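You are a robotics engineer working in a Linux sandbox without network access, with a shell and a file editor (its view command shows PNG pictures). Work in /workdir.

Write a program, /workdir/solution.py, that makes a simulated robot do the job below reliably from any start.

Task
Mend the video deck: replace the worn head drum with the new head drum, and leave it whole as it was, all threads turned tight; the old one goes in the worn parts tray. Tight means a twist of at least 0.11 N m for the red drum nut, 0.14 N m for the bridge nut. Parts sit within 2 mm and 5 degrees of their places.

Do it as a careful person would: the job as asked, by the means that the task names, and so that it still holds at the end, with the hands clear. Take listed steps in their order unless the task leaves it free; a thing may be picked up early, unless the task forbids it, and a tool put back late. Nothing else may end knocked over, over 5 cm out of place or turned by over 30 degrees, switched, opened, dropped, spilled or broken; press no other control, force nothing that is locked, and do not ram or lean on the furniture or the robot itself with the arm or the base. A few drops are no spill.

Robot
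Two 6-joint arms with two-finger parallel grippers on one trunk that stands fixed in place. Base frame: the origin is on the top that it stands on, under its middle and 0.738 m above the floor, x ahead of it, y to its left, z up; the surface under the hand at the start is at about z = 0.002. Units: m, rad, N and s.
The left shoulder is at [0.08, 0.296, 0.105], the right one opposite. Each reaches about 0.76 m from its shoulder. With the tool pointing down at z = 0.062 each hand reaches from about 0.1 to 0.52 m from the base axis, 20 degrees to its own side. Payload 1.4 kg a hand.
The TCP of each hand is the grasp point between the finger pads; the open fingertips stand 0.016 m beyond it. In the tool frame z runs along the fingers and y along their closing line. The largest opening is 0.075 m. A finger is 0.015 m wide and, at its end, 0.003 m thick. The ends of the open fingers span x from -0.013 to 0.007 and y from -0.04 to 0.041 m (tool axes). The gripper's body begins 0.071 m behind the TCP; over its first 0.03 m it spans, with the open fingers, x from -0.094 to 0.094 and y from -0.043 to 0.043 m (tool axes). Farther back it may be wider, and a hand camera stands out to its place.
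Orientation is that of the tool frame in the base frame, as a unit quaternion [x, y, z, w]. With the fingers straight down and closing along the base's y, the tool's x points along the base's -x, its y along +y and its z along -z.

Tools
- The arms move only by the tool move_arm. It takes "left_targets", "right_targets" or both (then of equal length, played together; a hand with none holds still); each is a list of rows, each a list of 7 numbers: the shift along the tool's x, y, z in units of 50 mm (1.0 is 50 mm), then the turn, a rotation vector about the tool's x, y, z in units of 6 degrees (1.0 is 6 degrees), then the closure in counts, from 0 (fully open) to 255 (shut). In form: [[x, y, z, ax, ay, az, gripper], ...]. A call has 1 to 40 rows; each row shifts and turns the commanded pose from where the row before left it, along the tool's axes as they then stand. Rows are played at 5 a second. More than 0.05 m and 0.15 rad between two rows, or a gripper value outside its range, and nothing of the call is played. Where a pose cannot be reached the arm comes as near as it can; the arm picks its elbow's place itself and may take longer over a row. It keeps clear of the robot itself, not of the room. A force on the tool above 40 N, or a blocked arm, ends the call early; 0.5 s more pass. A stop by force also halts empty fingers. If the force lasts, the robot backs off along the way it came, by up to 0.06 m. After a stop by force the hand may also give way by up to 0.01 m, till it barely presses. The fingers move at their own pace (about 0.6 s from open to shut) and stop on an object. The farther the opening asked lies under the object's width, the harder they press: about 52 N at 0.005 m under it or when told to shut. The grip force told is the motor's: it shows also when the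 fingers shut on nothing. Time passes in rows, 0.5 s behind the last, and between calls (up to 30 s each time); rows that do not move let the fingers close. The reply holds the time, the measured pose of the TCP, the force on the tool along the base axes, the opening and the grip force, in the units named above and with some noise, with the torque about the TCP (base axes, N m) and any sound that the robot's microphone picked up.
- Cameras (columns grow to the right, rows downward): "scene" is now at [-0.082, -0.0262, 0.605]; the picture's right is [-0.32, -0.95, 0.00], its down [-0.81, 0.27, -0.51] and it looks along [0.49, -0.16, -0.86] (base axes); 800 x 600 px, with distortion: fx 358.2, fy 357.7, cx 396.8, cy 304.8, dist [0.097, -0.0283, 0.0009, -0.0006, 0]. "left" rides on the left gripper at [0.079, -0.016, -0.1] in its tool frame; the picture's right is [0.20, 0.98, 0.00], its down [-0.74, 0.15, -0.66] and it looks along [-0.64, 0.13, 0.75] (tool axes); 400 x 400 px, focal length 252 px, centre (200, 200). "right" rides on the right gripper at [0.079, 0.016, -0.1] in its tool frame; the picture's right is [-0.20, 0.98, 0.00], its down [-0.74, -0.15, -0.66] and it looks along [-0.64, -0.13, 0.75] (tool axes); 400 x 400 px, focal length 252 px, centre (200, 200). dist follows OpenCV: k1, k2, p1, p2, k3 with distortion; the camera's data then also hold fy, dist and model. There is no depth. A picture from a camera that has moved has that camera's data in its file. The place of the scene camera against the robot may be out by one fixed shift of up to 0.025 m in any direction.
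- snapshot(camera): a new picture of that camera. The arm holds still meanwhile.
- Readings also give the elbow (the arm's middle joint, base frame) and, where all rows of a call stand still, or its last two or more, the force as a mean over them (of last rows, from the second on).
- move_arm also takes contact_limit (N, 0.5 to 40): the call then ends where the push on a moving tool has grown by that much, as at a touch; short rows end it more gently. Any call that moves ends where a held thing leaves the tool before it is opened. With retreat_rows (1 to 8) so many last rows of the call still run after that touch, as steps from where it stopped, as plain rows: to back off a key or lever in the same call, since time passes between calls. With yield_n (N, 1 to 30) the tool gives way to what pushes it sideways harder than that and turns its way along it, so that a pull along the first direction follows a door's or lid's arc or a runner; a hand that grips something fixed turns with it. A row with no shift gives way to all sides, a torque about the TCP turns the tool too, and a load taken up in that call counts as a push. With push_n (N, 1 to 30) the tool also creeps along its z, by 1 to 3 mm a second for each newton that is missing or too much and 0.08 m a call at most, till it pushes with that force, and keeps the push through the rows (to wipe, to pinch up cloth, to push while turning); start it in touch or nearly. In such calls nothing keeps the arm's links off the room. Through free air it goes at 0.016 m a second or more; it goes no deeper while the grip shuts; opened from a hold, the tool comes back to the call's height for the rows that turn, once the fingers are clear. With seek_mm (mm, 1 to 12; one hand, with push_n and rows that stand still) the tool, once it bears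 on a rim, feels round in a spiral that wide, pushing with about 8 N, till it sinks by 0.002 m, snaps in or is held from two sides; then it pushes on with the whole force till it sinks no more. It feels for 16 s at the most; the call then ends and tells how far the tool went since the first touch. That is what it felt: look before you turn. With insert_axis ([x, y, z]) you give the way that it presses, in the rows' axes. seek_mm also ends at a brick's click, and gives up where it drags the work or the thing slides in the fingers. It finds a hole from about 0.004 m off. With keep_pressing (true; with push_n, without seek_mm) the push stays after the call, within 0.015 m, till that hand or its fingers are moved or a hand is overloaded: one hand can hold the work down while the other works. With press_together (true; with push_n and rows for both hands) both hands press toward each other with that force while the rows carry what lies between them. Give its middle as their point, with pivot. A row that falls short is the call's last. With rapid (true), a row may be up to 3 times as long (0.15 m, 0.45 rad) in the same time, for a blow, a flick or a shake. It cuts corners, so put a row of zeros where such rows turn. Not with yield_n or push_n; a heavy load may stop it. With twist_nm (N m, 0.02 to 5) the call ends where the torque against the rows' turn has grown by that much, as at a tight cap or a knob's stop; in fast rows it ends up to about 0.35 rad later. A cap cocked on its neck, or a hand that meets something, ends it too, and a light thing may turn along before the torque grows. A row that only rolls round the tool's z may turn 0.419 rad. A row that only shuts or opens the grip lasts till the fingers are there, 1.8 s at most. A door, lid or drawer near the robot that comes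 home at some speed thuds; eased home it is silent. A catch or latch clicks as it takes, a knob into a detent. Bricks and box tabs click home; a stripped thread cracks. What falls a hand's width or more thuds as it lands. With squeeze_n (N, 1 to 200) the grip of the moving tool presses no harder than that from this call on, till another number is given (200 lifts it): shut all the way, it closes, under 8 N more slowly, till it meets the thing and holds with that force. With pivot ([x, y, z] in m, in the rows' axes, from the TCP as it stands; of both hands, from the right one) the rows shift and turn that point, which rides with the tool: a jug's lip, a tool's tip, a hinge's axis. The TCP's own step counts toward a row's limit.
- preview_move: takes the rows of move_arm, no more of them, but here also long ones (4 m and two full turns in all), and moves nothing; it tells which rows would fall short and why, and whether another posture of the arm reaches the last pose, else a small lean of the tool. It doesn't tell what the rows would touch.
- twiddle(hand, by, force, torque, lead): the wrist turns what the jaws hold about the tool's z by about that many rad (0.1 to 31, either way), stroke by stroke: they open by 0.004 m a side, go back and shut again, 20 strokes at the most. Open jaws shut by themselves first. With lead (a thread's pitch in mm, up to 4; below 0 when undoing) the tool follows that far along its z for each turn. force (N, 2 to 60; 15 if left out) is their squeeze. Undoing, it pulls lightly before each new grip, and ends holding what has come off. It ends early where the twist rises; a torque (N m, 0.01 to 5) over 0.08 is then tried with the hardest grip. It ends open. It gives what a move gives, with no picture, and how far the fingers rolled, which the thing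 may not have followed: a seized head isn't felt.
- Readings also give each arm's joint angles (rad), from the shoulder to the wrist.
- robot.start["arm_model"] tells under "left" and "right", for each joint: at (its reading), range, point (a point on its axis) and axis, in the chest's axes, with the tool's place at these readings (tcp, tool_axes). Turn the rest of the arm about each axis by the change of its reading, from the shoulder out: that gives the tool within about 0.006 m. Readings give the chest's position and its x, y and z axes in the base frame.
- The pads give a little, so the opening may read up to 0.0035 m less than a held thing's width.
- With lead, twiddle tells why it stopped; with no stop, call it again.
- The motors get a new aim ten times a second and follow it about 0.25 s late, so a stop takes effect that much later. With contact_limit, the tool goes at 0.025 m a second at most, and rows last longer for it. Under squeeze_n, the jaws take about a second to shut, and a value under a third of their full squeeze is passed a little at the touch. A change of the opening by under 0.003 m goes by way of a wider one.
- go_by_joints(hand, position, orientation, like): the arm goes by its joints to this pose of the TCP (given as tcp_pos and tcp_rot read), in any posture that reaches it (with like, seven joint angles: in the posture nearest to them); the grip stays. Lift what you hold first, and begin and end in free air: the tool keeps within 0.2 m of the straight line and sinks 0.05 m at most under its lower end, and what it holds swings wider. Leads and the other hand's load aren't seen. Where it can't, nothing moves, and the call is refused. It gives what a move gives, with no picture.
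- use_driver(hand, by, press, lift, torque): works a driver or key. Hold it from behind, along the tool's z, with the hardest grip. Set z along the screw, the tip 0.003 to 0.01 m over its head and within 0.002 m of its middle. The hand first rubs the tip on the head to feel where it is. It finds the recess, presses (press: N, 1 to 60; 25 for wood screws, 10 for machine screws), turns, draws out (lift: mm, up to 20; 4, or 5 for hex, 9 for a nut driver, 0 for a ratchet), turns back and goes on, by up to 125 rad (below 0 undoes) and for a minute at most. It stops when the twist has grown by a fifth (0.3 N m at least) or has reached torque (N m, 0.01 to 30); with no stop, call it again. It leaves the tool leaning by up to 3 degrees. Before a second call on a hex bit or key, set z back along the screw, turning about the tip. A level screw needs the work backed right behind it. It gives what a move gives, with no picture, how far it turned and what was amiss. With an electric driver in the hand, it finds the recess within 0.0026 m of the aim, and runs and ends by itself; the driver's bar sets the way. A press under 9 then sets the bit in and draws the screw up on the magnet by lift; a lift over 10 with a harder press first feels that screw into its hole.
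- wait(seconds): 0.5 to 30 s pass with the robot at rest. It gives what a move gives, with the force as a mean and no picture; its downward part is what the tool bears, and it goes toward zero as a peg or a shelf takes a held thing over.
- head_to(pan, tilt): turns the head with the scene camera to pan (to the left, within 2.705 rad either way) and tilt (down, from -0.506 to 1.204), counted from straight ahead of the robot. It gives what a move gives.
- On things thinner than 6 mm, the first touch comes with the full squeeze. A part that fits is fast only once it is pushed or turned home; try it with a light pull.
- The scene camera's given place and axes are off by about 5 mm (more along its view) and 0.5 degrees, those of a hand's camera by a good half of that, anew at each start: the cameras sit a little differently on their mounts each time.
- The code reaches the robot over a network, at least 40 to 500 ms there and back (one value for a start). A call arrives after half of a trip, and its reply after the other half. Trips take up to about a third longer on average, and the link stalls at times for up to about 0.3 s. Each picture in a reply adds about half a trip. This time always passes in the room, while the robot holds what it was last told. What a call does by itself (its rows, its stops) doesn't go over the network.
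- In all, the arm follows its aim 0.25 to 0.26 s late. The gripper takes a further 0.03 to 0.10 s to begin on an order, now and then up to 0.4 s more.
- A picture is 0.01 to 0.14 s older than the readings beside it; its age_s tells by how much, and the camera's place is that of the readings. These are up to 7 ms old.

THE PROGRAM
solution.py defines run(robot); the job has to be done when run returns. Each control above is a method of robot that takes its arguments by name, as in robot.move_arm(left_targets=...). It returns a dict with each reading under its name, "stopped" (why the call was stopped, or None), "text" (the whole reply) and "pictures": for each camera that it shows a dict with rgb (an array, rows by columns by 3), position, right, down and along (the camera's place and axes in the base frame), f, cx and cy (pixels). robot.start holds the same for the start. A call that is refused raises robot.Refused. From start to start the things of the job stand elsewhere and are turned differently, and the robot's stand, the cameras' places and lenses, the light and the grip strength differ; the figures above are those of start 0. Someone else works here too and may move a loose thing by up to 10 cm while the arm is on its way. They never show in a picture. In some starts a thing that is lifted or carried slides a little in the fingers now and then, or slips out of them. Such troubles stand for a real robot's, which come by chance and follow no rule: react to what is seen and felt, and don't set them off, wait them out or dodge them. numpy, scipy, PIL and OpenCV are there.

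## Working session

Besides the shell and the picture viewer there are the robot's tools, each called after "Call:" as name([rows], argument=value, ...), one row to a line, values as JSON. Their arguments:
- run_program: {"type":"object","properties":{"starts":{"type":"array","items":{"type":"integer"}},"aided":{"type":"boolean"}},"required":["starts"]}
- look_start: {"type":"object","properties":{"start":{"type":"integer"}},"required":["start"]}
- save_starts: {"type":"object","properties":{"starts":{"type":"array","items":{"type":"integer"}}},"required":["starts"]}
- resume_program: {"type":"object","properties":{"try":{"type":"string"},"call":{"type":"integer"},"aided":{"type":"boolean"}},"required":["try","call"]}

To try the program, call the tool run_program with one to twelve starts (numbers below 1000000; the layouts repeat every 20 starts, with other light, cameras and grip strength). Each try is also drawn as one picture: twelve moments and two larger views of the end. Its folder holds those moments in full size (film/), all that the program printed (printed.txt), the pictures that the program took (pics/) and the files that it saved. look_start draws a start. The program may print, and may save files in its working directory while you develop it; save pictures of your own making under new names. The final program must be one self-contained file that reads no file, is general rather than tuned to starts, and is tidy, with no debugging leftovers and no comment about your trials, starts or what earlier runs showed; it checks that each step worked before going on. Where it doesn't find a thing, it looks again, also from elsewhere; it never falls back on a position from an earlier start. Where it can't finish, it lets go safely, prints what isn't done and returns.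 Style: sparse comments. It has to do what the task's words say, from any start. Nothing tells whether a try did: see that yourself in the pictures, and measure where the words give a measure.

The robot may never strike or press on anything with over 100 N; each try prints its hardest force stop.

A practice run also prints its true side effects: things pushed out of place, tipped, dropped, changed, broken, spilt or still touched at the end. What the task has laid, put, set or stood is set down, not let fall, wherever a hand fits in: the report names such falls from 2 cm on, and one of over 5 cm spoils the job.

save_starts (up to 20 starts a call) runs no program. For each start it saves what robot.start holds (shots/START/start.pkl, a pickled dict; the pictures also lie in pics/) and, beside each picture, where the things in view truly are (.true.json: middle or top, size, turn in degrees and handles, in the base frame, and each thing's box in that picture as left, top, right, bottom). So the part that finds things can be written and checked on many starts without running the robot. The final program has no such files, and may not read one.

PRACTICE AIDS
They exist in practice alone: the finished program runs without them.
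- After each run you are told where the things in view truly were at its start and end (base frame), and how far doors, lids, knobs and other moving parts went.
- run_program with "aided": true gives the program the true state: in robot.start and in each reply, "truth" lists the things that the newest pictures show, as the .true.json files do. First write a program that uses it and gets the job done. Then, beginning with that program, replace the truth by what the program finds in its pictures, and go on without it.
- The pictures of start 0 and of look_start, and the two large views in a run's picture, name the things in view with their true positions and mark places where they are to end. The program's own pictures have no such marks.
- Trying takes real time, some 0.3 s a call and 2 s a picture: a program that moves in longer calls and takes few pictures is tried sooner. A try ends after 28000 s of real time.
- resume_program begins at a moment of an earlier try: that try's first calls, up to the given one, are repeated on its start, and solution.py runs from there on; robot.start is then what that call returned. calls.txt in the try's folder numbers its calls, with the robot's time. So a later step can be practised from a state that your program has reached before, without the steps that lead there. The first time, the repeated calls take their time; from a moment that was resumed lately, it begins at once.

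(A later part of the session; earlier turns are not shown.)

```bash
cd /workdir; sed -n 1,440p src/c_job.py
```

```text
# ---------------------------------------------------------------- the job

LOOSE = [20, 20, 20, 0.1, 0.1, 0.1]
STANDBY = hand(polar(-92, 215, 165), -92, 10)
TABLE = [place for place in lattice(500, 100) + [400, -250, 0] if 130 < radius(place) < 730 and place[0] > 50]
HEAD_AIMS = (-0.55, 0.9), (-0.15, 0.9), (-0.95, 0.8)
LOOKOUTS = [hand(polar(bearing, distance, 210), bearing) for bearing, distance in
            ((-8, 420), (-30, 420), (-28, 225), (-55, 225), (0, 255), (28, 255), (55, 255))]
HUNTING_GROUNDS = (-30, 400), (-10, 540), (45, 280), (-40, 240), (0, 200), (80, 260)
SURVEY_TURNS = 0, 35, -35
MAP_CORNER, MAP_STEP = np.array([60.0, -780.0, 0.0]), 3
MAP = MAP_CORNER + MAP_STEP * np.dstack([*np.indices((160, 200)), np.zeros((160, 200))])


class Thing:
    """Something that lies loose. It looks the same when turned by period degrees (0: by any)."""
    threaded = seated = fallen = False

    def __init__(self, name, model, period, bulk=None):
        self.name, self.model, self.period, self.bulk = name, model, period, bulk or model[:2]
        self.turns = np.arange(0, period, 200 / model[0].size.max()) if period else [0]
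        self.stances = [frame(place=UP * height) for height in (0, 10)]
        self.pose = self.anchor = None

    def spread(self, side, height):
        """Prior for a fit. A nut is too small to show its tilt or its distance well."""
        if self.fallen:
            return [2, 2, 2, 0.02, 0.02, 0.02]
        if self.threaded:
            return [side, side, height, 0.005, 0.005, 1e-4]
        return [4, 4, 4, 0.06, 0.06, 0.1 if self.period else 1e-4]


class Part(Thing):
    """A part of the deck, which goes over a stud or spindle that ends at height tip."""

    def __init__(self, name, model, period, seat, tip, hold, opening, torque=None, tint=None):
        super().__init__(name, model, period)
        self.seat, self.entry, self.hold = frame(place=seat), tip - seat[2], np.array(hold, float)
        self.opening = opening
        self.torque, self.threaded, self.seated = torque, torque is not None, True
        self.bearing = self.swing = self.lean = self.grasp = None
        self.misses, self.vain_hunts = [], 0
        body = model[0]
        half = (body.high - body.low) / 2
        self.middle = UP * (body.low + half)
        self.body = [Solid(0, 0, -half, half, body.size, tint or body.tint, (12, 4) if body.size.ndim else 24)]
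        self.shapes = [self.body]

    @property
    def on_side(self):
        """Whether a long part has fallen so that it must be taken by its faces."""
        return self.fallen and self.body[0].size.ndim and abs(self.pose[2, 1]) > 0.7

    @property
    def width(self):
        return self.model[0].high - 1.5 if self.on_side else 2 * self.model[0].size.min()

    @property
    def gape(self):
        return min(self.opening, self.width + 11) if self.fallen else self.opening

    def tumbles(self):
        """The ways in which the body may lie on the table, but for turning it over."""
        if self.body[0].size.ndim:
            ways = product(range(0, 180, 5), range(-30, 31, 15), range(0, 180, 45))
        else:
            rings = (0, 1), (18, 6), (36, 12), (54, 16), (72, 18), (90, 20)
            ways = [(360 * k / count, slope, 0) for slope, count in rings for k in range(count)][:-10]
        turns = Rotation.from_euler('ZYX', list(ways), degrees=True).as_matrix()
        return [frame(turn, UP * (self.body[0].hull() @ turn[2]).max()) for turn in turns]

    def heights(self, pose):
        return apply(pose, np.vstack([0 * UP, *(solid.hull() for solid in self.bulk)]))[:, 2]


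def hand_points(opening):
    """Points over the fingers but for their very tips, the gripper's body and the camera, in the tool frame."""
    points = [(x, y, z) for x in (70, 97) for y in (2, 30) for z in (-92, -120)]
    for z, back, thickness in [(11, 12, 3), (0, 22, 5), (-11, 32, 8), (-22, 42, 12), (-33, 53, 17), (-43, 64, 22),
                               (-49, 95, 26), (-70, 95, 27)]:
        points += [(x, side * (opening / 2 + y), z) for x in np.linspace(-back, 6, back // 10 + 2)
                   for y in np.linspace(0, thickness, thickness // 12 + 2) for side in (-1, 1)]
    return np.array(points + [(x, y, -71) for x in range(-95, 7, 20) for y in range(-45, 46, 15)])


class Job:
    def __init__(self, robot):
        self.arm = Arm(robot)
        self.nuts = [Part(f'{end} bridge nut', bridge_nut_model(), 0, (x, 25, 103), 111, (0, 0, 11), 37, 0.14)
                     for end, x in (('first', -64), ('second', 64))]
        self.bridge = Part('bridge', bridge_model(), 180, (0, 25, 91), 111, (-8, 0, 8), 48)
        self.drum_nut = Part('drum nut', drum_nut_model(), 0, (0, 25, 76), 84, (0, 0, 11), 39, 0.11)
        self.rotor = Part('rotor', rotor_model(), 40, (0, 25, 66), 84, (0, 0, 8.5), 58, tint=DARK)
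        self.worn = Part('worn head drum', drum_model(), 0, (0, 25, 44), 84, (0, 0, 11.5), 75, tint=RUST)
        self.new = Part('new head drum', drum_model(), 0, (0, 25, 44), 84, (0, 0, 10), 75)
        self.new.seated = False
        self.rotor.shapes.append([Solid(0, 0, 4.7, 4.7, 18.4, WARM, 36), Solid(0, 0, 4.7, 4.7, 13, COLD, 27)])
        for drum in self.worn, self.new:
            drum.shapes.append([ring.placed(frame(place=-drum.middle), True) for ring in drum.model[2:4]])
        for part in self.rotor, self.worn, self.new:
            part.stances += [frame(rot(rz(way) @ [0.25, 0, 0]), 8 * UP) for way in range(0, 360, 60)]
        self.tray = Thing('tray', tray_model(), 90, tray_walls())
        self.leaflet = Thing('leaflet', leaflet_model(), 360)
        self.covers = [*self.nuts, self.bridge, self.drum_nut, self.rotor]
        self.parts = [*self.covers, self.worn, self.new]
        self.carried = self.held = self.gripped = None
        self.scene_shift, self.room, self.deck_known = np.zeros(3), None, False

    def steps(self):
        yield 'find the deck, the tray and the new head drum', self.prepare
        for part in self.covers:
            yield f'take off the {part.name}', partial(self.take_off, part)
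        yield 'put the worn head drum in the tray', self.discard
        yield 'gather what has fallen', self.gather
        for part in [self.new, *self.covers[::-1]]:
            yield f'fit the {part.name}', partial(self.refit, part)
        yield 'check the work', self.review

    @property
    def deck(self):
        return self.arm.gauge.deck()

    # ------------------------------------------------------------ the deck

    def stack(self, tinted=(), skip=None):
        """The deck's model with the parts that are on it."""
        return deck_model() + [solid.placed(part.seat, part in tinted) for part in self.parts
                               if part.seated and part is not skip for solid in part.model]

    def overview(self, aim):
        self.arm.travel(STANDBY)
        self.arm.call('head_to', pan=aim[0], tilt=aim[1])
        view = View(self.arm.call('snapshot', camera='scene')['pictures']['scene'])
        view.pose = shift(view.pose, self.scene_shift)
        return view

    def find_leaflet(self):
        """The leaflet must not be knocked, nor its drawings taken for real parts."""
        model = self.leaflet.model
        for aim in HEAD_AIMS:
            view = self.overview(aim)
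            tiles = [view.match(model, frame(rz(azimuth(place) - 90), place), 52, range(-60, 61, 4))
                     for place in lattice(400, 100) + [400, 0, 0] if radius(place) > 250 and view.shows(place)]
            starts = [pose for _, pose in sorted(tiles, key=by_score)[:3]]
            fit = view.best_fit(model, starts, [10, 10, 10, 0.02, 0.01, 0.05], (10, 6, 3, 2))
            if fit.share > 0.5:
                self.leaflet.pose = fit.pose
                return

    def find_deck(self):
        """Find the deck from above, then gauge the arm against it from several sides."""
        model = self.stack(tinted=[self.bridge, *self.nuts])
        places = [place for place in TABLE if radius(place) < 520 and abs(azimuth(place)) < 65]
        for aim in HEAD_AIMS:
            view = self.overview(aim)
            tiles = view.search(model, 0, range(0, 360, 10), places)[:4]
            starts = [view.match(model, pose, 12, range(-6, 7, 2))[1] for _, pose in tiles]
            fit = view.best_fit(model, starts, [5, 5, 15, 0.005, 0.005, 0.05], (4, 3, 2))
            if fit.share > 0.45:
                break
        else:
            raise Mishap('the deck is not in sight')
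        self.arm.gauge.place_deck(fit.pose)
        self.deck_known = False
        centre = fit.pose[:3, 3] * [1, 1, 0]
        bearing = azimuth(centre)
        for out, aside, height, yaw, lean in [(-50, 0, 175, 0, 5), (-10, 30, 150, -70, 10), (40, 10, 152, 0, 22),
                                              (0, -40, 145, 70, 10), (-60, 0, 200, 0, 20), (-100, 0, 145, 0, 0)]:
            point = centre + rz(bearing) @ [max(out, 215 - radius(centre)), aside, height]
            approach = self.arm.go if self.deck_known else self.arm.travel
            approach(hand(point, bearing + yaw, lean))
            self.watch_deck(self.look(), model=model)
        self.scene_shift = self.scene_shift + self.deck[:3, 3] - fit.pose[:3, 3]
        for part in self.parts:
            self.plan(part)

    def watch_deck(self, view, part=None, model=None):
        """Correct the gauge by this picture; return the deck's pose as it shows at the part's seat."""
        gauge, model = self.arm.gauge, model or self.stack(tinted=[self.bridge] if part in self.nuts else [])
        fit = view.track(model, self.deck, LOOSE, (5, 3, 2, 2), gauge.CENTRE)
        if fit.share < 0.65:
            start = view.match(model, self.deck, 60, range(-12, 13, 3))[1]
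            fit = view.track(model, start, LOOSE, (10, 6, 4, 3, 2, 2), gauge.CENTRE)
        self.deck_known = fit.share > 0.5
        if not self.deck_known:
            raise Mishap('the deck is not where it was')
        seen = inv(view.tool) @ fit.pose
        if not gauge.update(view.read, seen, fit.cov):
            gauge.place_deck(fit.pose)
            gauge.update(view.read, seen, fit.cov)
        view.tool = gauge.true(view.read)
        view.pose = view.tool @ self.arm.camera
        if part is None:
            return self.deck
        seat = part.seat[:3, 3]
        local = view.track(self.stack(), self.deck, [2, 2, 1, 0.003, 0.003, 0.005], (4, 2, 2), seat).pose
        return level(local @ frame(place=seat), apply(local, seat)[2]) @ frame(place=-seat)

    def plan(self, part):
        """Choose the widest swing and the least lean with which the arm can work at the part's seat."""
        seat = self.deck @ part.seat
        bearing = azimuth(seat[:3, 3])
        if not part.threaded:
            bearing += (heading(self.deck) - bearing + 90) % 180 - 90
        point = seat[:3, 3] + rz(bearing) @ part.hold
        for swing in (60, 45, 35) if part.threaded else (0,):
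            for lean in range(0, 21, 3):
                if all(self.arm.gauge.reaches(hand(point + UP * lift, bearing + k * swing, lean))
                       for lift in (part.entry + 4, 0) for k in (0, -1, 1)):
                    part.bearing, part.swing, part.lean = bearing, swing, lean
                    part.grasp = inv(seat) @ hand(point, bearing, lean)
                    return
        raise Mishap(f'the seat of the {part.name} is out of reach')

    def sight_seated(self, part, lift=0):
        """The part's pose on its stud or spindle, and its height over its seat."""
        view = self.look()
        seat = self.watch_deck(view, part) @ part.seat
        turns = range(-16, 17, 8) if part is self.rotor else [0]
        starts = [shift(seat, UP * lift) @ frame(rz(turn)) for turn in turns]
        fit = view.best_fit(part.model, starts, part.spread(0.3, 4), (8, 5, 3, 2))
        if fit.share < 0.5 or apart(fit.pose, seat) > 4:
            part.seated, part.fallen, part.pose = False, True, seat
            raise Mishap(f'the {part.name} is not on its seat')
        return fit.pose, fit.pose[2, 3] - seat[2, 3]

    # ------------------------------------------------------------ loose things

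    def look(self):
        view = self.arm.look()
        if self.carried:
            self.check_grip(view)
            view.cover_thing(self.carried.model, view.tool @ self.held)
        return view

    def hide_drawings(self, view):
        if self.leaflet.pose is not None:
            view.cover_thing(self.leaflet.model[1:], self.leaflet.pose)
        return view

    def sight(self, view, thing, guess):
        """Fit a loose thing round a guess, flat or else propped up on something."""
        fit = view.track(thing.model, guess, thing.spread(5, 0.3), (9, 5, 3, 2))
        if fit.share < 0.8 and not thing.fallen:
            starts = [view.match(thing.model, guess, 20)[1]]
            for stance in thing.stances:
                starts.append(view.match(thing.model, level(guess, 0) @ stance, 60, thing.turns)[1])
            other = view.best_fit(thing.model, starts, thing.spread(5, 6), (8, 5, 3, 2))
            fit = other if other.share > fit.share else fit
        if fit.share < 0.6 or not thing.fallen and self.is_other(thing, fit.pose):
            return False
        thing.pose, thing.anchor = fit.pose, (view.read, inv(view.tool) @ fit.pose)
        return True

    def is_other(self, thing, pose):
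        """Whether something of the same look is known to be there."""
        for twins in self.nuts, (self.worn, self.new):
            for twin in twins:
                if thing in twins and twin is not thing and twin is not self.carried:
                    there = self.deck @ twin.seat if twin.seated else twin.pose
                    if there is not None and apart(there, pose) < 0.7 * twin.width:
                        return True
        return False

    def candidates(self, view, thing, places):
        """Likely places in a wide picture."""
        found = []
        for _, start in self.hide_drawings(view).search(thing.model, 4, thing.turns, places)[:8]:
            fit = view.track(thing.model, start, thing.spread(5, 6), (4, 3, 2))
            if (fit.share > 0.58 and radius(fit.pose[:3, 3]) < 720 and not self.is_other(thing, fit.pose)
                    and all(apart(start, other.pose) > 40 for other in found)):
                found.append(Fit(start, fit.share))
        return [fit.pose for fit in sorted(found, key=lambda fit: -fit.share)[:2]]

    def guesses(self, thing):
        if thing.anchor:
            pose = self.arm.gauge.true(thing.anchor[0]) @ thing.anchor[1]
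            thing.pose = level(pose, pose[2, 3]) if thing.threaded else pose
        if thing.pose is not None:
            last = thing.pose
            yield last
            self.hover(last, 170)
            yield from self.candidates(self.look(), thing, last[:3, 3] + lattice(100, 100))
        yield from self.candidates(self.overview(HEAD_AIMS[0]), thing, TABLE)
        for lookout in LOOKOUTS:
            self.arm.travel(lookout)
            yield from self.candidates(self.look(), thing, TABLE)
        for aim in HEAD_AIMS[1:]:
            yield from self.candidates(self.overview(aim), thing, TABLE)

    def hover(self, pose, height):
        """Go where the hand's camera sees a place from steeply above."""
        bearing, distance = azimuth(pose[:3, 3]), radius(pose[:3, 3])
        if distance > 480:
            tool = hand(polar(bearing, min(distance - 30, 490), max(height, 110)), bearing + 90)
        else:
            tool = hand(polar(bearing, max(distance, 215), height), bearing)
        self.stay_above(tool)

    def stay_above(self, tool):
        while self.gap(apply(tool, hand_points(75))).min() < 25:
            tool = shift(tool, 10 * UP)
        self.arm.travel(tool)

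    def locate(self, thing):
        for guess in () if thing.fallen else self.guesses(thing):
            self.hover(guess, 110 if thing is self.tray else 75)
            if self.sight(self.look(), thing, guess):
                return
        if thing is self.tray or not self.hunt(thing):
            raise Mishap(f'the {thing.name} is not in sight')

    def gap(self, points, skip=None, least=0):
        """Distance of points from the deck and from the loose things, leaving out what is thinner than least."""
        solids = [(solid, self.deck) for solid in self.stack() if solid.size.max() > least]
        solids += [(solid, thing.pose) for thing in [self.tray, self.leaflet, *self.parts] for solid in thing.bulk
                   if not (thing.pose is None or thing.seated or thing.fallen or thing in (skip, self.carried))]
        return np.min([solid.gap(apply(inv(pose), points)) for solid, pose in solids], 0)

    def survey(self, centre, height, back, turn=0):
        """Pictures of a place from four sides."""
        views = []
        for yaw, offset in (-80, back), (turn, back + 20), (-turn, -15), (80, back):
            yaw += azimuth(centre)
            point = centre - rz(yaw) @ [offset, 0, 0]
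            self.stay_above(hand(polar(azimuth(point), np.clip(radius(point), 200, 470), height), yaw))
            views.append(self.hide_drawings(self.arm.look()))
            views[-1].ignore(self.stack(), self.deck)
        return views

    def tumbled(self, part, views, tiles, wide):
        """Fits of a part that may lie any way up, the best first. A tile holds its body's poses at one place."""
        starts = []
        for shape in part.shapes:
            found, kept = [], []
            for view, tile in product(views, tiles):
                if view.shows(tile[0][:3, 3] + lattice(30, 30)).any():
                    matches = sorted((view.match(shape, pose, 52 if wide else 16) for pose in tile), key=by_score)
                    found += [triangulate(views, view, shape, pose) for _, pose in matches[:8 if wide else 15]]
            for _, pose in sorted(found, key=by_score):
                same = [other for other in kept if apart(other, pose) < 12]
                if (len(kept) < 18 and len(same) < (3 if wide else 8) and self.gap(pose[:3, 3], part, 3.5) > 1
                        and all(abs(other[:3, 2] @ pose[:3, 2]) < 0.97 for other in same)):
                    kept.append(pose)
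            starts += kept
        spins = (0, 13, 27) if part is self.rotor else (0,)
        starts = [start @ frame(rot([flip, 0, 0]) @ rz(spin)) @ frame(place=-part.middle)
                  for start in starts for flip in (0, np.pi) for spin in spins]
        return self.best_of(part, views, starts + [self.deck @ part.seat] * wide)

    def best_of(self, part, views, starts):
        fits = [fuse(views, part.model, start, part.middle, 0.1 if part.period else 1e-4) for start in starts]
        fits = [fit for fit in fits if fit.share > 0.25 and self.gap(apply(fit.pose, part.middle), part, 3.5) > 0]
        return sorted(fits, key=lambda fit: -fit.merit)

    def tiles(self, part, ground):
        places = list(ground + lattice(100, 100) + 3 * UP)
        on_deck = [place for place in places if (np.abs(apply(inv(self.deck), place)[:2]) < (170, 140)).all()]
        places += [place + UP * height for place in on_deck for height in (28, 75)]
        return [[shift(pose, place) for pose in part.tumbles()] for place in places]

    def finds(self, part):
        """Close looks at whatever resembles a fallen part: round where it was lost, then all over the table."""
        grounds = [polar(bearing, distance, 0) for bearing, distance in HUNTING_GROUNDS]
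        grounds += [apply(self.deck, [side, 0, 0]) for side in (-60, 60)]
        if part.pose is not None:
            lost = part.pose[:3, 3] * [1, 1, 0]
            grounds = [lost, *sorted(grounds, key=lambda ground: np.linalg.norm(ground - lost))]
        turn = SURVEY_TURNS[part.vain_hunts]
        for ground in grounds:
            tried = []
            for guess in self.tumbled(part, self.survey(ground, 165, 70, turn), self.tiles(part, ground), True):
                middle = apply(guess.pose, part.middle)
                if len(tried) < 2 and all(np.linalg.norm(middle - other) > 20 for other in tried):
                    tried.append(middle)
                    views = self.survey(middle, part.heights(guess.pose).max() + 45, 25, turn)
                    tile = [frame(pose[:3, :3], middle) for pose in part.tumbles()]
                    fits = self.best_of(part, views, [guess.pose]) + self.tumbled(part, views, [tile], False)
                    yield max(fits, key=lambda fit: fit.merit, default=Fit(None, 0))

    def hunt(self, part):
        """Search for a part that may lie any way up. A doubtful find counts only if there is no better one."""
        if part.vain_hunts == len(SURVEY_TURNS):
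            return False
        self.arm.jaws(75)
        best = Fit(None, 0, merit=40)
        for fit in self.finds(part):
            if fit.share > 0.65 and fit.merit > 45:
                best = fit
                break
            if fit.share > 0.55 and fit.merit > best.merit:
                best = fit
        else:
            part.vain_hunts += 1
        if best.share:
            part.pose, part.anchor = best.pose, None
            astray = inv(self.deck @ part.seat) @ part.pose
            part.seated = np.hypot(*astray[:2, 3]) < 4 and abs(astray[2, 3]) < 9 and tilt(astray) < 20
            part.fallen = not part.seated
        return best.share > 0

    def map_table(self):
        """Note how far each point beside the deck is from anything but bare table."""
        seen, rough = np.zeros((2, *MAP.shape[:2]), bool)
        for lookout in LOOKOUTS[2:4]:
            self.arm.travel(lookout)
            view = self.arm.look()
            pixels = view.pixels(MAP)
            seen |= view.shows(MAP)
            rough |= view.sample(np.linalg.norm(view.contrast(), axis=2), pixels) > 0.33
        patches = cv2.connectedComponents((seen & ~rough).astype(np.uint8), connectivity=4)[1]
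        at_the_arm = patches[(radius(MAP) < 260) & (np.abs(azimuth(MAP) + 30) < 25) & (patches > 0)]
        self.room = MAP_STEP * cv2.distanceTransform(np.isin(patches, at_the_arm).astype(np.uint8), cv2.DIST_L2, 5)

    def room_at(self, points):
        cells = np.rint((points - MAP_CORNER) / MAP_STEP).astype(int)[..., :2].clip(0, np.subtract(self.room.shape, 1))
        return np.minimum(self.room[cells[..., 0], cells[..., 1]], self.gap(points * [1, 1, 0]) - 16)

    def resting(self, part):
        """How to lay the carried part at the origin: flat, or to topple flat, or else on edge on the way there."""
        topples = 84 - np.degrees(np.arctan2(part.body[0].high, part.body[0].size.max()))
        points, options = hand_points(part.opening), []
        for lean, roll in product(range(-60, 57, 2), (-0.6, 0.6) if part.on_side else (0,)):
            pose = frame(rot([roll, 0, 0])) @ hand(0 * UP, 0, lean) @ self.held
            if tilt(pose) < 5:
                pose = frame(rz(heading(pose)))
            pose = shift(pose, -apply(pose, part.middle) * [1, 1, 0] - UP * part.heights(pose).min())
            if apply(pose @ inv(self.held), points[points[:, 2] < -30])[:, 2].min() > 4:
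                cost = tilt(pose) if tilt(pose) < topples else 90 + abs(tilt(pose) - 90)
                options.append((cost + pose[2, 3] / 20, pose))
        return min(options, key=lambda option: option[0])[1]

    def choose_spot(self, part):
        """A bare place near the deck where the carried part can be laid and taken up again."""
        rest = self.resting(part)
        for band, room, leans in (110, 9, [52, -28]), (170, 4, [45]):
            spots = MAP[::3, ::3].reshape(-1, 3)
            spots = spots[(np.abs(radius(spots) - 330) < band) & (self.room_at(spots) > part.width / 2 + room)]
            if tilt(rest) > 20:
```

```bash
cd /workdir; sed -n 441,900p src/c_job.py
```

```text
                costs, leans = -self.room_at(spots), [part.lean, *leans]
            else:
                costs, leans = np.linalg.norm(spots - self.deck[:3, 3], axis=1) + 0.5 * radius(spots), [part.lean]
            for spot, turn in product(spots[np.argsort(costs)], (0, 30, -30, 60, -60, 75, -75, 90, -90)):
                pose = frame(rz(azimuth(spot) + turn), spot + UP) @ rest
                tool = pose @ inv(self.held)
                points = apply(tool, hand_points(part.opening))
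                low = np.vstack([apply(pose, part.model[0].hull()), points[points[:, 2] < 22]])
                tools = [tool, *(hand(spot + 30 * UP, azimuth(spot) + turn, lean) for lean in leans)]
                if (self.room_at(low).min() > room and self.gap(points).min() > room + 3 and radius(points).min() > 115
                        and all(self.arm.gauge.reaches(tool, 0.1) for tool in tools)):
                    return pose
        raise Mishap(f'there is no room for the {part.name}')

    def grasps(self, part):
        """Ways to take a loose part across its width: how awkward each is, the part's pose and the tool's."""
        square = frame(rot([np.pi / 2, 0, 0])) @ part.grasp if part.on_side else part.grasp
        offsets = (0, -25, 25, -50, 50, -70, 70) if part.fallen and part is self.bridge else (0,)
        for turn, offset in product(range(0, 360, part.period or 10), offsets):
            pose = part.pose @ frame(rz(turn))
            middle = apply(pose, part.middle + [offset, 0, 0])
            pinch = middle + UP * max(0, part.heights(pose).min() + 9.5 - middle[2])
            for lean in range(-180, 180, 4) if part.fallen else range(0, 61, 3):
                tool = pose @ square @ about(PINCH, [0, -np.radians(lean), 0])
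                if part.fallen:
                    tool = shift(tool, pinch - apply(tool, PINCH))
                yield abs(lean) + abs(offset) / 2, pose, tool

    def choose_grasp(self, part):
        """The grasp that is reachable, clear of other things and as square to the part as can be."""
        options, points = [], hand_points(part.gape)
        leeway = np.outer(np.where(points[:, 2] > -5, 3, 0), UP)
        least = 0.5 if part.fallen and self.worn.seated else -4
        for lean, pose, tool in self.grasps(part):
            askew = abs(wrap(heading(tool) - azimuth(pose[:3, 3])))
            if askew < 112 and tilt(tool) > 118:
                at = apply(tool, points) + leeway
                gap, floor = min(self.gap(at, part).min(), radius(at).min() - 100), at[:, 2].min()
                repeats = sum(np.linalg.norm(untwist(inv(miss) @ tool) / np.repeat([25, 0.45], 3)) < 1
                              for miss in part.misses)
                if gap > least and floor > -6:
                    risk = np.interp(gap, (-4, 1, 3, 5, 9), (500, 200, 60, 15, 0))
                    risk += np.interp(floor, (-6, 1, 4, 8), (400, 50, 8, 0)) + 150 * repeats
                    options.append((lean + askew / 20 + 40 * abs(tool[2, 1]) + risk, lean, pose, tool))
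        for _, lean, pose, tool in sorted(options, key=lambda option: option[0]):
            if self.arm.gauge.reaches(tool, 0.08):
                return lean, pose, inv(pose) @ tool
        raise Mishap(f'the fingers cannot get at the {part.name}')

    # ------------------------------------------------------------ taking and laying down

    def close_on(self, part, pose):
        self.arm.jaws(0)
        if abs(self.arm.width + 0.7 - part.width) > 2.5:
            raise Mishap(f'the fingers missed the {part.name}')
        self.carry(part, pose)

    def carry(self, part, pose):
        self.gripped = inv(self.arm.at) @ pose
        self.gripped[1, 3] = 0
        self.carried, self.held, part.seated, part.anchor = part, self.gripped, False, None
        view = self.arm.look()
        fit = view.track(part.model, view.tool @ self.gripped, part.spread(2, 0.35))
        if fit.share > 0.6:
            self.held = self.gripped = inv(view.tool) @ fit.pose

    def check_grip(self, view):
        """See how the carried part lies in the fingers now: as taken, slid down, or else askew."""
        part, pose = self.carried, view.tool @ self.gripped
        if self.arm.width < part.width - 5:
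            raise Mishap(f'the {part.name} slipped out')
        fit = view.best_fit(part.model, [shift(pose, -UP * slide) for slide in (0, 3, 6, 9)], part.spread(0.4, 2))
        if fit.share < 0.55:
            starts = [view.match(part.model, view.tool @ about(PINCH, [0, angle, 0]) @ self.gripped, 10)[1]
                      for angle in ([0] if part.threaded else np.radians(range(-20, 21, 10)))]
            fit = view.best_fit(part.model, starts, part.spread(3, 4))
        if fit.share >= 0.55:
            self.held = inv(view.tool) @ fit.pose

    def release(self):
        part, self.carried = self.carried, None
        self.arm.jaws(part.opening)

    def strays(self, part):
        """Look at a loose part again; return how far it is from where it was thought to be."""
        before = part.pose
        if not self.sight(self.look(), part, before) and not part.fallen:
            raise Mishap(f'the {part.name} has been moved')
        return np.abs(untwist(inv(before) @ part.pose) * [1, 1, 1, 40, 40, 40]).max()

    def pick(self, part):
        """Take a loose part; return the extra lean that this needed."""
        arm = self.arm
        for _ in range(4):
            lean, part.pose, grasp = self.choose_grasp(part)
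            blind = lean > 20 and not part.fallen
            arm.jaws(part.gape)
            arm.travel(shift(part.pose @ grasp, 32 * UP))
            if blind or self.strays(part) < 6:
                break
        else:
            raise Mishap(f'the {part.name} does not lie still')
        if part.fallen:
            part.misses.append(part.pose @ grasp)
            for height in 26, 20:
                arm.go(shift(part.pose @ grasp, height * UP), step=6)
                arm.correct(0.7)
        for _ in range(3):
            arm.go(part.pose @ grasp, step=6)
            if arm.at[2, 3] - arm.goal[2, 3] > 9:
                raise Mishap(f'something keeps the fingers from the {part.name}')
            arm.settle()
            if blind:
                break
            if self.strays(part) > 9:
                raise Mishap(f'the {part.name} has been moved')
            if np.linalg.norm(apply(arm.at, PINCH) - apply(part.pose @ grasp, PINCH)) < 1.8:
                break
        self.close_on(part, part.pose)
        arm.lift(30)
        self.look()
        part.misses.clear()
        return lean

    def set_down(self, part, pose):
        arm = self.arm
        landed = arm.sink(arm.at[2, 3] - (pose @ inv(self.held))[2, 3] + (20 if part.fallen else 12))
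        arm.ease()
        rests = arm.at @ self.held
        if not landed or abs(rests[2, 3] - pose[2, 3]) > (15 if part.fallen else 8):
            self.room[np.linalg.norm(MAP - pose[:3, 3], axis=2) < 60] = 0
            raise Mishap(f'the {part.name} found no footing')
        part.pose = level(rests, rests[2, 3] - np.sin(np.radians(tilt(pose))) * part.width / 2)
        part.fallen = tilt(pose) > 20
        self.release()
        arm.lift(30)
        if tilt(pose) < 1 and not self.sight(self.look(), part, part.pose):
            raise Mishap(f'the {part.name} is not where it was laid')

    def park(self, part):
        pose = self.choose_spot(part)
        self.arm.travel(shift(pose @ inv(self.held), 16 * UP))
        self.look()
        self.set_down(part, pose)

    # ------------------------------------------------------------ work at the deck

    def close_in(self, part, turn=0, lift=0):
        """Bring the open fingers round a part on the deck; return its pose and height over its seat."""
        arm, grasp = self.arm, frame(rz(turn)) @ part.grasp
        arm.jaws(part.opening)
        tool = shift(self.deck @ part.seat @ grasp, UP * (lift + 20))
        if apart(arm.goal, tool) > 10:
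            arm.travel(shift(tool, UP * (SAFE_HEIGHT - tool[2, 3])))
            tool = shift(self.watch_deck(self.look(), part) @ part.seat @ grasp, UP * (lift + 20))
        arm.go(tool, step=15)
        pose, height = self.sight_seated(part, lift)
        arm.go(level(pose, pose[2, 3]) @ frame(rz(heading(self.deck @ part.seat) - heading(pose))) @ grasp, step=6)
        arm.settle()
        return pose, height

    def strokes(self, nut, sense, count, short=0):
        """Take a new grip and turn the nut, count times; sense 1 undoes it, -1 does it up."""
        arm, poses, closures = self.arm, [self.arm.goal], []
        arm.trim[[0, 1, 3]] = 0
        for _ in range(count):
            centre = apply(poses[-1], PINCH)
            back = swivel(poses[-1], centre, wrap(nut.bearing - heading(poses[-1])) - sense * nut.swing)
            degrees = sense * (2 * nut.swing - short)
            forth = swivel(back[-1], centre, degrees, PITCH * degrees / 360)
            poses += [poses[-1], *back, back[-1], back[-1], *forth, forth[-1]]
            closures += [closure_for(nut.opening)] * (len(back) + 2) + [255] * (len(forth) + 2)
        arm.goal = poses[-1]
        arm.play([arm.aim(pose) for pose in poses[1:]], closures, rapid=True)
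        if count and abs(arm.width + 0.7 - nut.width) > 2.5:
            raise Mishap(f'the fingers missed the {nut.name}')

    def comes_away(self):
        """Pull lightly and say whether the hand rises."""
        arm = self.arm
        goal, height = arm.goal, arm.at[2, 3]
        arm.go(shift(goal, UP * (height - goal[2, 3] + 10)), step=5)
        if arm.at[2, 3] - height > 3:
            return True
        arm.go(goal, step=5)
        return False

    def unscrew(self, nut):
        pose, height = self.close_in(nut, -nut.swing)
        stroke = PITCH * nut.swing / 180
        self.strokes(nut, 1, max(0, int((THREAD_LENGTH - 1 - max(height, 0)) / stroke)))
        for _ in range(int(3 / stroke)):
            self.strokes(nut, 1, 1)
            on_tip = inv(self.arm.at) @ level(pose, pose[2, 3] - height + THREAD_LENGTH)
            if self.comes_away():
                return self.carry(nut, self.arm.at @ on_tip @ frame(rz(nut.swing)))
        raise Mishap(f'the {nut.name} does not come off')

    def draw_off(self, part):
        """Lift the carried part clear of its stud or spindle, unless it is stuck there."""
        arm = self.arm
        arm.trim[2] = 0
        while (arm.at @ self.held)[2, 3] < part.seat[2, 3] + part.entry + 4:
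            arm.move(7 * UP)
            if arm.goal[2, 3] - arm.at[2, 3] > 16:
                arm.ease()
                part.seated = True
                self.release()
                raise Mishap(f'the {part.name} is stuck')

    def take(self, part):
        """Get a part into the fingers; say whether it lies square in them."""
        if self.carried is part:
            return abs(180 - tilt(self.held) - part.lean) < 10
        if not part.seated:
            self.arm.jaws(75)
            self.locate(part)
        if not part.seated:
            return self.pick(part) <= 6
        if part.threaded:
            self.unscrew(part)
        else:
            pose, _ = self.close_in(part)
            if part is self.rotor:
                turn = frame(rz(heading(pose) - heading(self.deck @ part.seat)))
                part.seat, part.grasp = part.seat @ turn, inv(turn) @ part.grasp
            self.close_on(part, pose)
        self.draw_off(part)
        return True

    def steer_down(self, part, aside):
        """Bring the carried part down on its stud or spindle; return the seat's pose.

        Going down all the while keeps the joints' friction one way, so corrections take effect.
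        """
        arm = self.arm
        for lift in 13, 10, 7, 4, 1:
            seat = self.watch_deck(self.look(), part) @ part.seat @ frame(rz(part.swing))
            target, now = shift(seat, aside + UP * (part.entry + lift)), arm.goal @ self.held
            if lift < 13:
                target[:3, :3] = rz(heading(target) - heading(now)) @ now[:3, :3]
            arm.go(target @ inv(self.held), step=8)
            arm.correct(0.9 if lift > 7 else 0.6)
        return seat

    def goes_on(self, part, aside):
        """Try once to get the carried part down on its seat, or a nut's thread to take."""
        arm = self.arm
        tool = self.deck @ part.seat @ frame(rz(part.swing)) @ inv(self.held)
        tool = shift(tool, UP * max(SAFE_HEIGHT - 10 - tool[2, 3], part.entry + 24))
        (arm.travel if apart(arm.goal, tool) > 20 else arm.go)(tool)
        seat = self.steer_down(part, aside)
        arm.sink((arm.at @ self.held)[2, 3] - seat[2, 3] + 4)
        if part.threaded:
            arm.go(*swivel(arm.goal, (arm.at @ self.held)[:3, 3], -2 * part.swing, step=6.5))
            return not self.comes_away()
        if (arm.at @ self.held)[2, 3] - seat[2, 3] > 2:
            return False
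        arm.move(-4 * UP)
        return True

    def insert(self, part):
        for aside in [0 * UP] * 2 + [rz(part.bearing + part.swing + way) @ [1.4, 0, 0] for way in (0, 180, 90, 270)]:
            if self.goes_on(part, aside):
                self.arm.ease()
                part.seated = True
                return self.release()
            self.draw_off(part)
        self.park(part)
        raise Mishap(f'the {part.name} does not go on')

    def turn_in(self, degrees):
        """Turn the hand the way that a nut is done up; return the twist against it."""
        arm = self.arm
        arm.go(*swivel(arm.goal, apply(arm.goal, PINCH), -degrees, step=6.5))
        return arm.torque

    def tighten(self, nut):
        """Run the nut down, then feel for its seat in short turns, as slipping fingers soon roll off it."""
        _, height = self.close_in(nut, nut.swing, THREAD_LENGTH / 2)
        idle = np.mean([self.turn_in(4) for _ in range(3)])
        stroke = PITCH * nut.swing / 180
        self.strokes(nut, -1, max(0, int((min(height, THREAD_LENGTH) - 0.7) / stroke)))
        for _ in range(int(3.5 / stroke)):
            left, twists = 2 * nut.swing - 20, []
            self.strokes(nut, -1, 1, short=left)
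            twist = self.arm.torque - idle
            while left > 0 and len(twists) < 6:
                degrees = min(left, 4 if twist > 0.08 else 25)
                left, twist = left - degrees, self.turn_in(degrees) - idle
                twists = twists + [twist] if twist > 0.08 else []
                if len(twists) > 2 and np.median(twists) > nut.torque + 0.03:
                    return True
        return False

    def check_seated(self, part):
        self.arm.jaws(part.opening)
        self.arm.lift(22)
        pose, height = self.sight_seated(part)
        if abs(height) > 2 or tilt(pose) > 4:
            self.take(part)
            raise Mishap(f'the {part.name} was not down on its seat')

    # ------------------------------------------------------------ the steps

    def prepare(self):
        arm = self.arm
        for bearing in -42, -32, -52:
            arm.travel(hand(polar(bearing, 225, 75), bearing, -10))
            if arm.place_camera():
                break
        else:
            raise Mishap("the hand's camera does not show the fingers")
        self.find_deck()
        self.find_leaflet()
        self.map_table()
        self.locate(self.new)
        self.locate(self.tray)

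    def set_aside(self, part):
        """Lay a part flat beside the deck. One that lies the wrong way up takes several goes."""
        for _ in range(5):
            self.take(part)
            self.park(part)
            if not part.fallen:
                return
        raise Mishap(f'the {part.name} does not lie flat')

    def take_off(self, part):
        """A part that falls where it cannot be got at is left until the deck is emptier."""
        mishap = self.attempt(partial(self.set_aside, part), tries=3)
        if mishap:
            if self.carried or not part.fallen:
                raise mishap
            self.recover()

    def gather(self):
        for part in self.covers:
            if part.fallen:
                self.set_aside(part)

    def fetch(self, part):
        if not self.take(part) or part.fallen:
            self.set_aside(part)
            self.take(part)

    def discard(self):
        arm, drum, tray = self.arm, self.worn, self.tray
        self.fetch(drum)
        self.locate(tray)
        for _ in range(3):
            centre = tray.pose[:3, 3]
            bearing = azimuth(centre)
            yaw = bearing + (heading(tray.pose) - bearing + 45) % 90 - 45
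            point = centre + rz(yaw) @ [np.clip(215 - radius(centre), 0, 18), 0, 4]
            pose = frame(rz(yaw - heading(inv(self.held))), point)
            arm.go(shift(pose @ inv(self.held), 50 * UP))
            if not self.sight(self.look(), tray, tray.pose):
                break
            if np.linalg.norm(tray.pose[:3, 3] - centre) < 4:
                arm.move(-34 * UP, step=12)
                return self.set_down(drum, pose)
        raise Mishap('the tray has been moved')

    def refit(self, part):
        if not part.seated:
            self.fetch(part)
            self.insert(part)
        tight = not part.threaded or self.tighten(part)
        self.check_seated(part)
        if not tight:
            raise Mishap(f'the {part.name} does not get tight')

    def review(self):
        if self.carried is self.worn:
            self.discard()
        self.arm.jaws(75)
        self.locate(self.tray)
        self.locate(self.worn)
        if np.abs((inv(self.tray.pose) @ self.worn.pose)[:2, 3]).max() > 33:
            self.discard()
        self.arm.travel(STANDBY)

    # ------------------------------------------------------------ when things go wrong

    def recover(self):
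        """Get the hand up into free air and take stock of what it still holds."""
        arm, part = self.arm, self.carried
        arm.call('wait', seconds=1)
        if part and arm.width < part.width - 5:
            part.pose, part.fallen, self.carried = arm.at @ self.held, True, None
        if not self.carried:
            arm.jaws(min(75, arm.width + 14))
        elif apart(arm.at @ self.held, self.deck @ part.seat) < 15:
            self.draw_off(part)
        arm.lift(25)
        arm.travel(shift(arm.goal, UP * max(0, SAFE_HEIGHT - arm.goal[2, 3])))
        if arm.adrift:
            arm.regain()
        if self.room is not None and not self.deck_known:
            self.find_deck()

    def attempt(self, step, tries=6):
        """Do a step, with fresh goes after mishaps; return the last mishap if it will not work."""
        mishap = None
        for _ in range(tries):
            try:
                if mishap:
                    self.recover()
                return step()
            except Mishap as error:
                mishap = error
        return mishap

    def withdraw(self):
        self.recover()
        if self.carried:
            self.park(self.carried)
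        self.arm.travel(STANDBY)


def run(robot):
    job = Job(robot)
    steps = list(job.steps())
    for done, (_, step) in enumerate(steps):
        mishap = job.attempt(step)
        if mishap:
            job.attempt(job.withdraw, tries=3)
            print(f'Stopped because {mishap}. Not done:', '; '.join(name for name, _ in steps[done:]))
            return
    print('The new head drum is in, the deck is whole and the worn drum is in the tray.')
```

```bash
cd /workdir; cat c.sh; cat src/dev.py | head -100; ls runs | tail -14; grep -n -i "stopped\|mishap" runs/029_start93/out.txt | head -20
```

```text
c () 
{ 
    grep -B$3 -m1 "MISHAP.* call $2\$" runs/029_start$1/out.txt | grep -v "\[pic" | sed -E 's/^ +//; s/ +/ /g; s/lag\[[^]]*\]\[[^]]*\] //; s/Mz[-0-9.]* //' | cut -c1-170;
    echo
}


# ================================================================ practice-only tracing
import pickle, sys, time, traceback, functools
np.set_printoptions(precision=1, suppress=True, linewidth=200)
LOG = []; J = [None]; CALLS = [0]; DEPTH = [0]
def pp(T): return f'{T[:3,3]} {Rotation.from_matrix(T[:3,:3]).as_euler("xyz",degrees=True)}'
def say(*a): print(' ' * DEPTH[0] + ' '.join(map(str, a)))
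_call = Arm.call
def call(self, name, **k):
    CALLS[0] += 1; r = _call(self, name, **k)
    for l in r['text'].split('\n'):
        if l and not l.startswith(('left_', 'right_', 'time_s', 'chest', 'head', 'right joints allow', 'taken')): say('>>', l[:260])
    if name == 'snapshot':
        j = J[0]; LOG.append(dict(call=CALLS[0], cam=k['camera'], pic=r['pictures'][k['camera']], state=self.gauge.state.copy(), mount=self.mount, camera=self.camera, width=self.width, held=j.held, carried=j.carried and j.carried.name, truth=r.get('truth'),
            things=[(t.pose, t.seated, t.fallen) for t in j.parts + [j.tray, j.leaflet]], where=[f.name for f in traceback.extract_stack() if f.name not in ('g', 'call')][-8:]))
        say(f'[pic {len(LOG)-1} call {CALLS[0]}]')
    return r
Arm.call = call
_play = Arm.play
def play(self, commands, closures=None, **o):
    try: _play(self, commands, closures, **o)
    finally:
        r = self.reading; at = self.at; D = self.gauge.deck()
        say(f"c{CALLS[0]} t{r['time_s']} n{len(commands)} deck{apply(inv(D) @ at, PINCH)} h{heading(at):.1f} l{180-tilt(at):.1f} lag{self.read[:3,3]-self.command[:3,3]}{np.degrees(rotvec(self.read[:3,:3] @ self.command[:3,:3].T))} F{r['right_ft_force']} Mz{self.torque} w{self.width:.1f}")
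Arm.play = play
def trace(cls, name, after=None):
    f = getattr(cls, name)
    @functools.wraps(f)
    def g(self, *a, **k):
        say(name, *[x.name for x in a if isinstance(x, Thing)], *[round(x, 1) for x in a if isinstance(x, (int, float))]) if not after else None
        DEPTH[0] += 1
        try: r = f(self, *a, **k)
        except Mishap as e:
            if not hasattr(e, 'said'): e.said = 1; say('!! MISHAP', e, 'call', CALLS[0])
            raise
        finally: DEPTH[0] -= 1
        if after: say(name, after(self, r, *a, **k))
        return r
    setattr(cls, name, g)
for n in 'find_deck locate pick set_down park close_in unscrew draw_off steer_down insert tighten check_seated recover map_table overview hunt survey find_leaflet set_aside'.split(): trace(Job, n)
SH = []
_track = View.track
def track(self, *a, **k):
    f = _track(self, *a, **k); SH.append(round(f.share, 2)); return f
View.track = track
def shares():
    s = list(map(float, SH[-9:])); SH.clear(); return s
trace(Job, 'watch_deck', lambda j, r, v, part=None, model=None: f'{shares()} deck {j.deck[:3,3]} {heading(j.deck):.2f} res {(r @ part.seat)[:3,3]-(j.deck @ part.seat)[:3,3] if part else ""} {heading(r)-heading(j.deck):.2f}')
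trace(Job, 'sight', lambda j, r, v, t, g: f'{t.name} {r} {shares()} guess {g[:3,3]} -> {pp(t.pose) if r else ""}')
trace(Job, 'sight_seated', lambda j, r, p, *a: f'{p.name} {shares()} h {r[1]:.2f} {pp(inv(j.deck @ p.seat) @ r[0])}')
trace(Job, 'check_grip', lambda j, r, v: f'{r} {shares()} {pp(j.held)}')
trace(Job, 'carry', lambda j, r, p, pose: f'{p.name} {shares()} {pp(j.held)}')
trace(Job, 'plan', lambda j, r, p: f'{p.name} {p.bearing:.0f} {p.swing} {p.lean}')
trace(Job, 'choose_spot', lambda j, r, p: pp(r))
trace(Job, 'choose_grasp', lambda j, r, p: f'{r[0]} {pp(r[1] @ r[2])}')
trace(Job, 'candidates', lambda j, r, v, t, pl: f'{t.name} {[p[:3,3] for p in r]}')
trace(Job, 'tumbled', lambda j, r, p, v, pl, s: f'{p.name} wide {s} ' + ' | '.join(f'{apply(f.pose, p.middle)} t{tilt(f.pose):.0f} s{f.share:.2f} m{f.merit:.0f}' for f in r[:4]))
trace(Job, 'comes_away', lambda j, r: r)
trace(Job, 'goes_on', lambda j, r, p, a: f'{p.name} {r} aside {a}')
trace(Arm, 'correct', lambda a, r, *g: f'miss {r} trim {a.trim}')
trace(Arm, 'place_camera', lambda a, r: f'{r} {shares()} {a.camera[:3,3]}')
_update = Gauge.update
def update(self, *a):
    r = _update(self, *a)
    if not r: say('!! gauge update rejected')
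    return r
Gauge.update = update
def keep(job, k):
    robot = job.arm.robot; job.arm.robot = None
    pickle.dump((dict(vars(job), arm=None, nuts=None, covers=None, parts=None, carried=None, bridge=None, drum_nut=None, rotor=None, worn=None, new=None, tray=None, leaflet=None),
                 {a: b for a, b in vars(job.arm).items() if a != 'gauge'}, {a: b for a, b in vars(job.arm.gauge).items() if a != 'chain'}, vars(job.arm.gauge.chain),
                 [{a: b for a, b in vars(t).items() if a not in ('model', 'turns', 'hold', 'opening', 'bulk', 'body', 'shapes')} for t in job.parts + [job.tray, job.leaflet]], CALLS[0]), open(f'step{k}.pkl', 'wb'))
    job.arm.robot = robot
def revive(robot, path):
    d, arm, gauge, chain, things, CALLS[0] = pickle.load(open(path, 'rb'))
    init = Arm.__init__; Arm.__init__ = lambda s, r: None; job = Job(robot); Arm.__init__ = init
    vars(job).update({a: b for a, b in d.items() if b is not None}); vars(job.arm).update(arm); job.arm.robot = robot
    job.arm.gauge = Gauge.__new__(Gauge); vars(job.arm.gauge).update(gauge); job.arm.gauge.chain = Chain.__new__(Chain); vars(job.arm.gauge.chain).update(chain)
    for t, v in zip(job.parts + [job.tray, job.leaflet], things): vars(t).update(v)
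    return job
def run(robot):
    real = sys.stdout; sys.stdout = open('out.txt', 'w', buffering=1); t0 = time.time()
    try:
        job = J[0] = revive(robot, f'/workdir/runs/{RESUME[0]}/step{RESUME[1]}.pkl') if RESUME else Job(robot)
        for k, (name, step) in enumerate(job.steps()):
            if RESUME and k < RESUME[1] or k in SKIP: continue
            if k >= LAST: break
            print(f'=== STEP {k} {name} call {CALLS[0]} t {job.arm.reading["time_s"]} real {time.time()-t0:.0f}'); keep(job, k)
            mishap = job.attempt(step, TRIES)
            if mishap:
                print('=== GAVE UP', mishap); print('GAVE UP in', name, mishap, file=real); break
        else: print('all steps done', file=real)
        if 'extra' in globals(): extra(job)
        print(f'=== END call {CALLS[0]} t {job.arm.reading["time_s"]} real {time.time()-t0:.0f}')
    except Exception:
        traceback.print_exc(file=sys.stdout); print(traceback.format_exc()[-400:], file=real)
    finally:
        pickle.dump(LOG, open('log.pkl', 'wb')); sys.stdout.flush()
        print('mishaps:', [l.strip()[10:] for l in open('out.txt') if 'MISHAP' in l], file=real); sys.stdout = real
028_start80
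028_start82
029_start81
029_start83
029_start84
029_start85
029_start86
029_start87
029_start88
029_start89
029_start90
029_start91
029_start93
029_start96
115:  !! MISHAP injected slip call 73
186:  >> stopped in row 1 (right hand): the force on the tool passed its limit at 40 N (the readings are from after the stop); the commanded pose is now the measured one
188:  !! MISHAP the arm stopped: stopped in row 1 (right hand): the force on the tool passed its limit at 40 N (the readings are from after the stop); the commanded pose is now the measured one call 116
513:  !! MISHAP injected slip call 260
1087:  !! MISHAP injected slip call 494
```

```bash
cd /workdir; sed -n 158,192p runs/029_start93/out.txt | grep -v "\[pic" | sed -E 's/^ +//; s/ +/ /g' | cut -c1-200; echo; grep -l "passed its limit" runs/02[789]*/out.txt
```

```text
c102 t287.3 n1 deck[ 32.4 -249.7 14.5] h-19.9 l44.8 lag[-1.4 -0.6 5.7][-0.2 -0.4 -0.7] F[-5.6, 4.7, 10.1] Mz-0.04 w32.3
correct miss [-0. -0. -1.8 0.2] trim [ 1.4 0.7 -5.5 0.7]
c103 t288.1 n1 deck[ 32.3 -249.8 14.5] h-19.9 l44.8 lag[-1.4 -0.6 7.3][-0.2 -0.4 -0.9] F[-5.6, 5.4, 10.2] Mz-0.02 w32.3
correct miss [ 0.1 -0. -1.8 0.2] trim [ 1.4 0.7 -7.1 0.9]
c104 t289.0 n1 deck[ 32.4 -250. 14.4] h-19.8 l44.8 lag[-1.6 -0.8 8.8][ 0. -0.5 -1. ] F[-6.8, 6.6, 11.2] Mz-0.13 w32.3
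correct miss [ 0.1 0.1 -1.7 0.1] trim [ 1.6 0.8 -8.6 1. ]
c105 t289.9 n1 deck[ 32.3 -250. 14.2] h-19.8 l44.9 lag[-1.8 -0.9 10.2][ 0.1 -0.6 -1.1] F[-6.9, 7.3, 14.7] Mz-0.2 w32.3
correct miss [ 0.2 0.1 -1.6 0.1] trim [ 1.8 1. -10. 1. ]
c106 t290.8 n1 deck[ 32.3 -249.9 14.1] h-20.0 l44.9 lag[-1.9 -0.8 11.5][ 0. -0.6 -1.3] F[-8.0, 6.8, 16.6] Mz-0.16 w32.3
sight first bridge nut True [1.0] guess [ 236.1 -502.3 6.8] -> [ 236.6 -502.8 6.1] [ 39.1 -22. -81.9]
c108 t291.8 n1 deck[ 32.2 -249.9 13.6] h-19.9 l44.8 lag[-2.6 -0.3 11.6][ 0.3 -0.9 -1.3] F[-9.9, 7.7, 16.8] Mz-0.17 w32.3
correct miss [ 0.7 -0.6 -1.6 0.2] trim [ 2.4 0.4 -10. 1.2]
c109 t292.7 n1 deck[ 32.2 -249.7 13.5] h-19.9 l44.8 lag[-3.2 0.3 11.6][ 0.3 -0.9 -1.5] F[-10.8, 5.9, 17.3] Mz-0.1 w32.3
correct miss [ 0.6 -0.7 -1.5 0.2] trim [ 3. -0.1 -10. 1.4]
c110 t293.6 n1 deck[ 32.1 -249.6 12.5] h-19.8 l44.7 lag[-3.7 1.2 10.5][ 0.4 -0.8 -1.5] F[-9.6, 8.5, 15.5] Mz-0.22 w32.3
correct miss [ 0.6 -0.9 -0.4 0.1] trim [ 3.6 -0.9 -10. 1.5]
sight first bridge nut True [1.0] guess [ 236.6 -502.8 6.1] -> [ 236.9 -502.5 4.5] [ 39. -21.9 -81.7]
c112 t294.7 n1 deck[ 31.8 -249.5 11.8] h-19.9 l44.6 lag[-4.2 1.1 11.3][ 0.4 -0.9 -1.7] F[-13.6, 9.2, 19.0] Mz-0.18 w32.0
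correct miss [ 1.1 -0.8 -1.3 0.2] trim [ 4. -0.8 -10. 1.6]
c113 t295.6 n1 deck[ 33.2 -249.9 12. ] h-19.8 l44.3 lag[-4.3 0.8 11.5][ 0.5 -0.7 -1.8] F[-10.9, 7.8, 16.7] Mz-0.18 w32.0
correct miss [ 0.3 0.3 -1.5 0.2] trim [ 4.3 -0.6 -10. 1.8]
c114 t296.4 n1 deck[ 33.2 -249.8 11.9] h-20.0 l44.2 lag[-4.5 0.5 11.4][ 0.5 -0.5 -2.1] F[-12.3, 8.0, 18.8] Mz-0.18 w32.0
correct miss [ 0.2 0.2 -1.4 0.3] trim [ 4.4 -0.3 -10. 2.1]
sight first bridge nut True [1.0] guess [ 236.9 -502.5 4.5] -> [ 237.1 -502.2 3.9] [ 38.7 -21.7 -81.6]
>> stops so far: 1, the hardest at 40 N
>> stopped in row 1 (right hand): the force on the tool passed its limit at 40 N (the readings are from after the stop); the commanded pose is now the measured one
c116 t297.6 n1 deck[ 40.6 -252.6 14.5] h-19.0 l45.5 lag[0. 0. 0.][0. 0. 0.] F[0.0, 1.7, -1.7] Mz-0.02 w25.3
!! MISHAP the arm stopped: stopped in row 1 (right hand): the force on the tool passed its limit at 40 N (the readings are from after the stop); the commanded pose is now the measured one call 116
recover
>> stops so far: 1, the hardest at 40 N
>> stops so far: 1, the hardest at 40 N
c118 t300.4 n1 deck[ 39. -248.8 15.7] h-19.0 l45.6 lag[0.8 4. 1.1][ 0.9 -0.4 0. ] F[0.8, 0.9, 1.3] Mz0.0 w39.0

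runs/028_start75/out.txt
runs/028_start78/out.txt
runs/029_start93/out.txt
```

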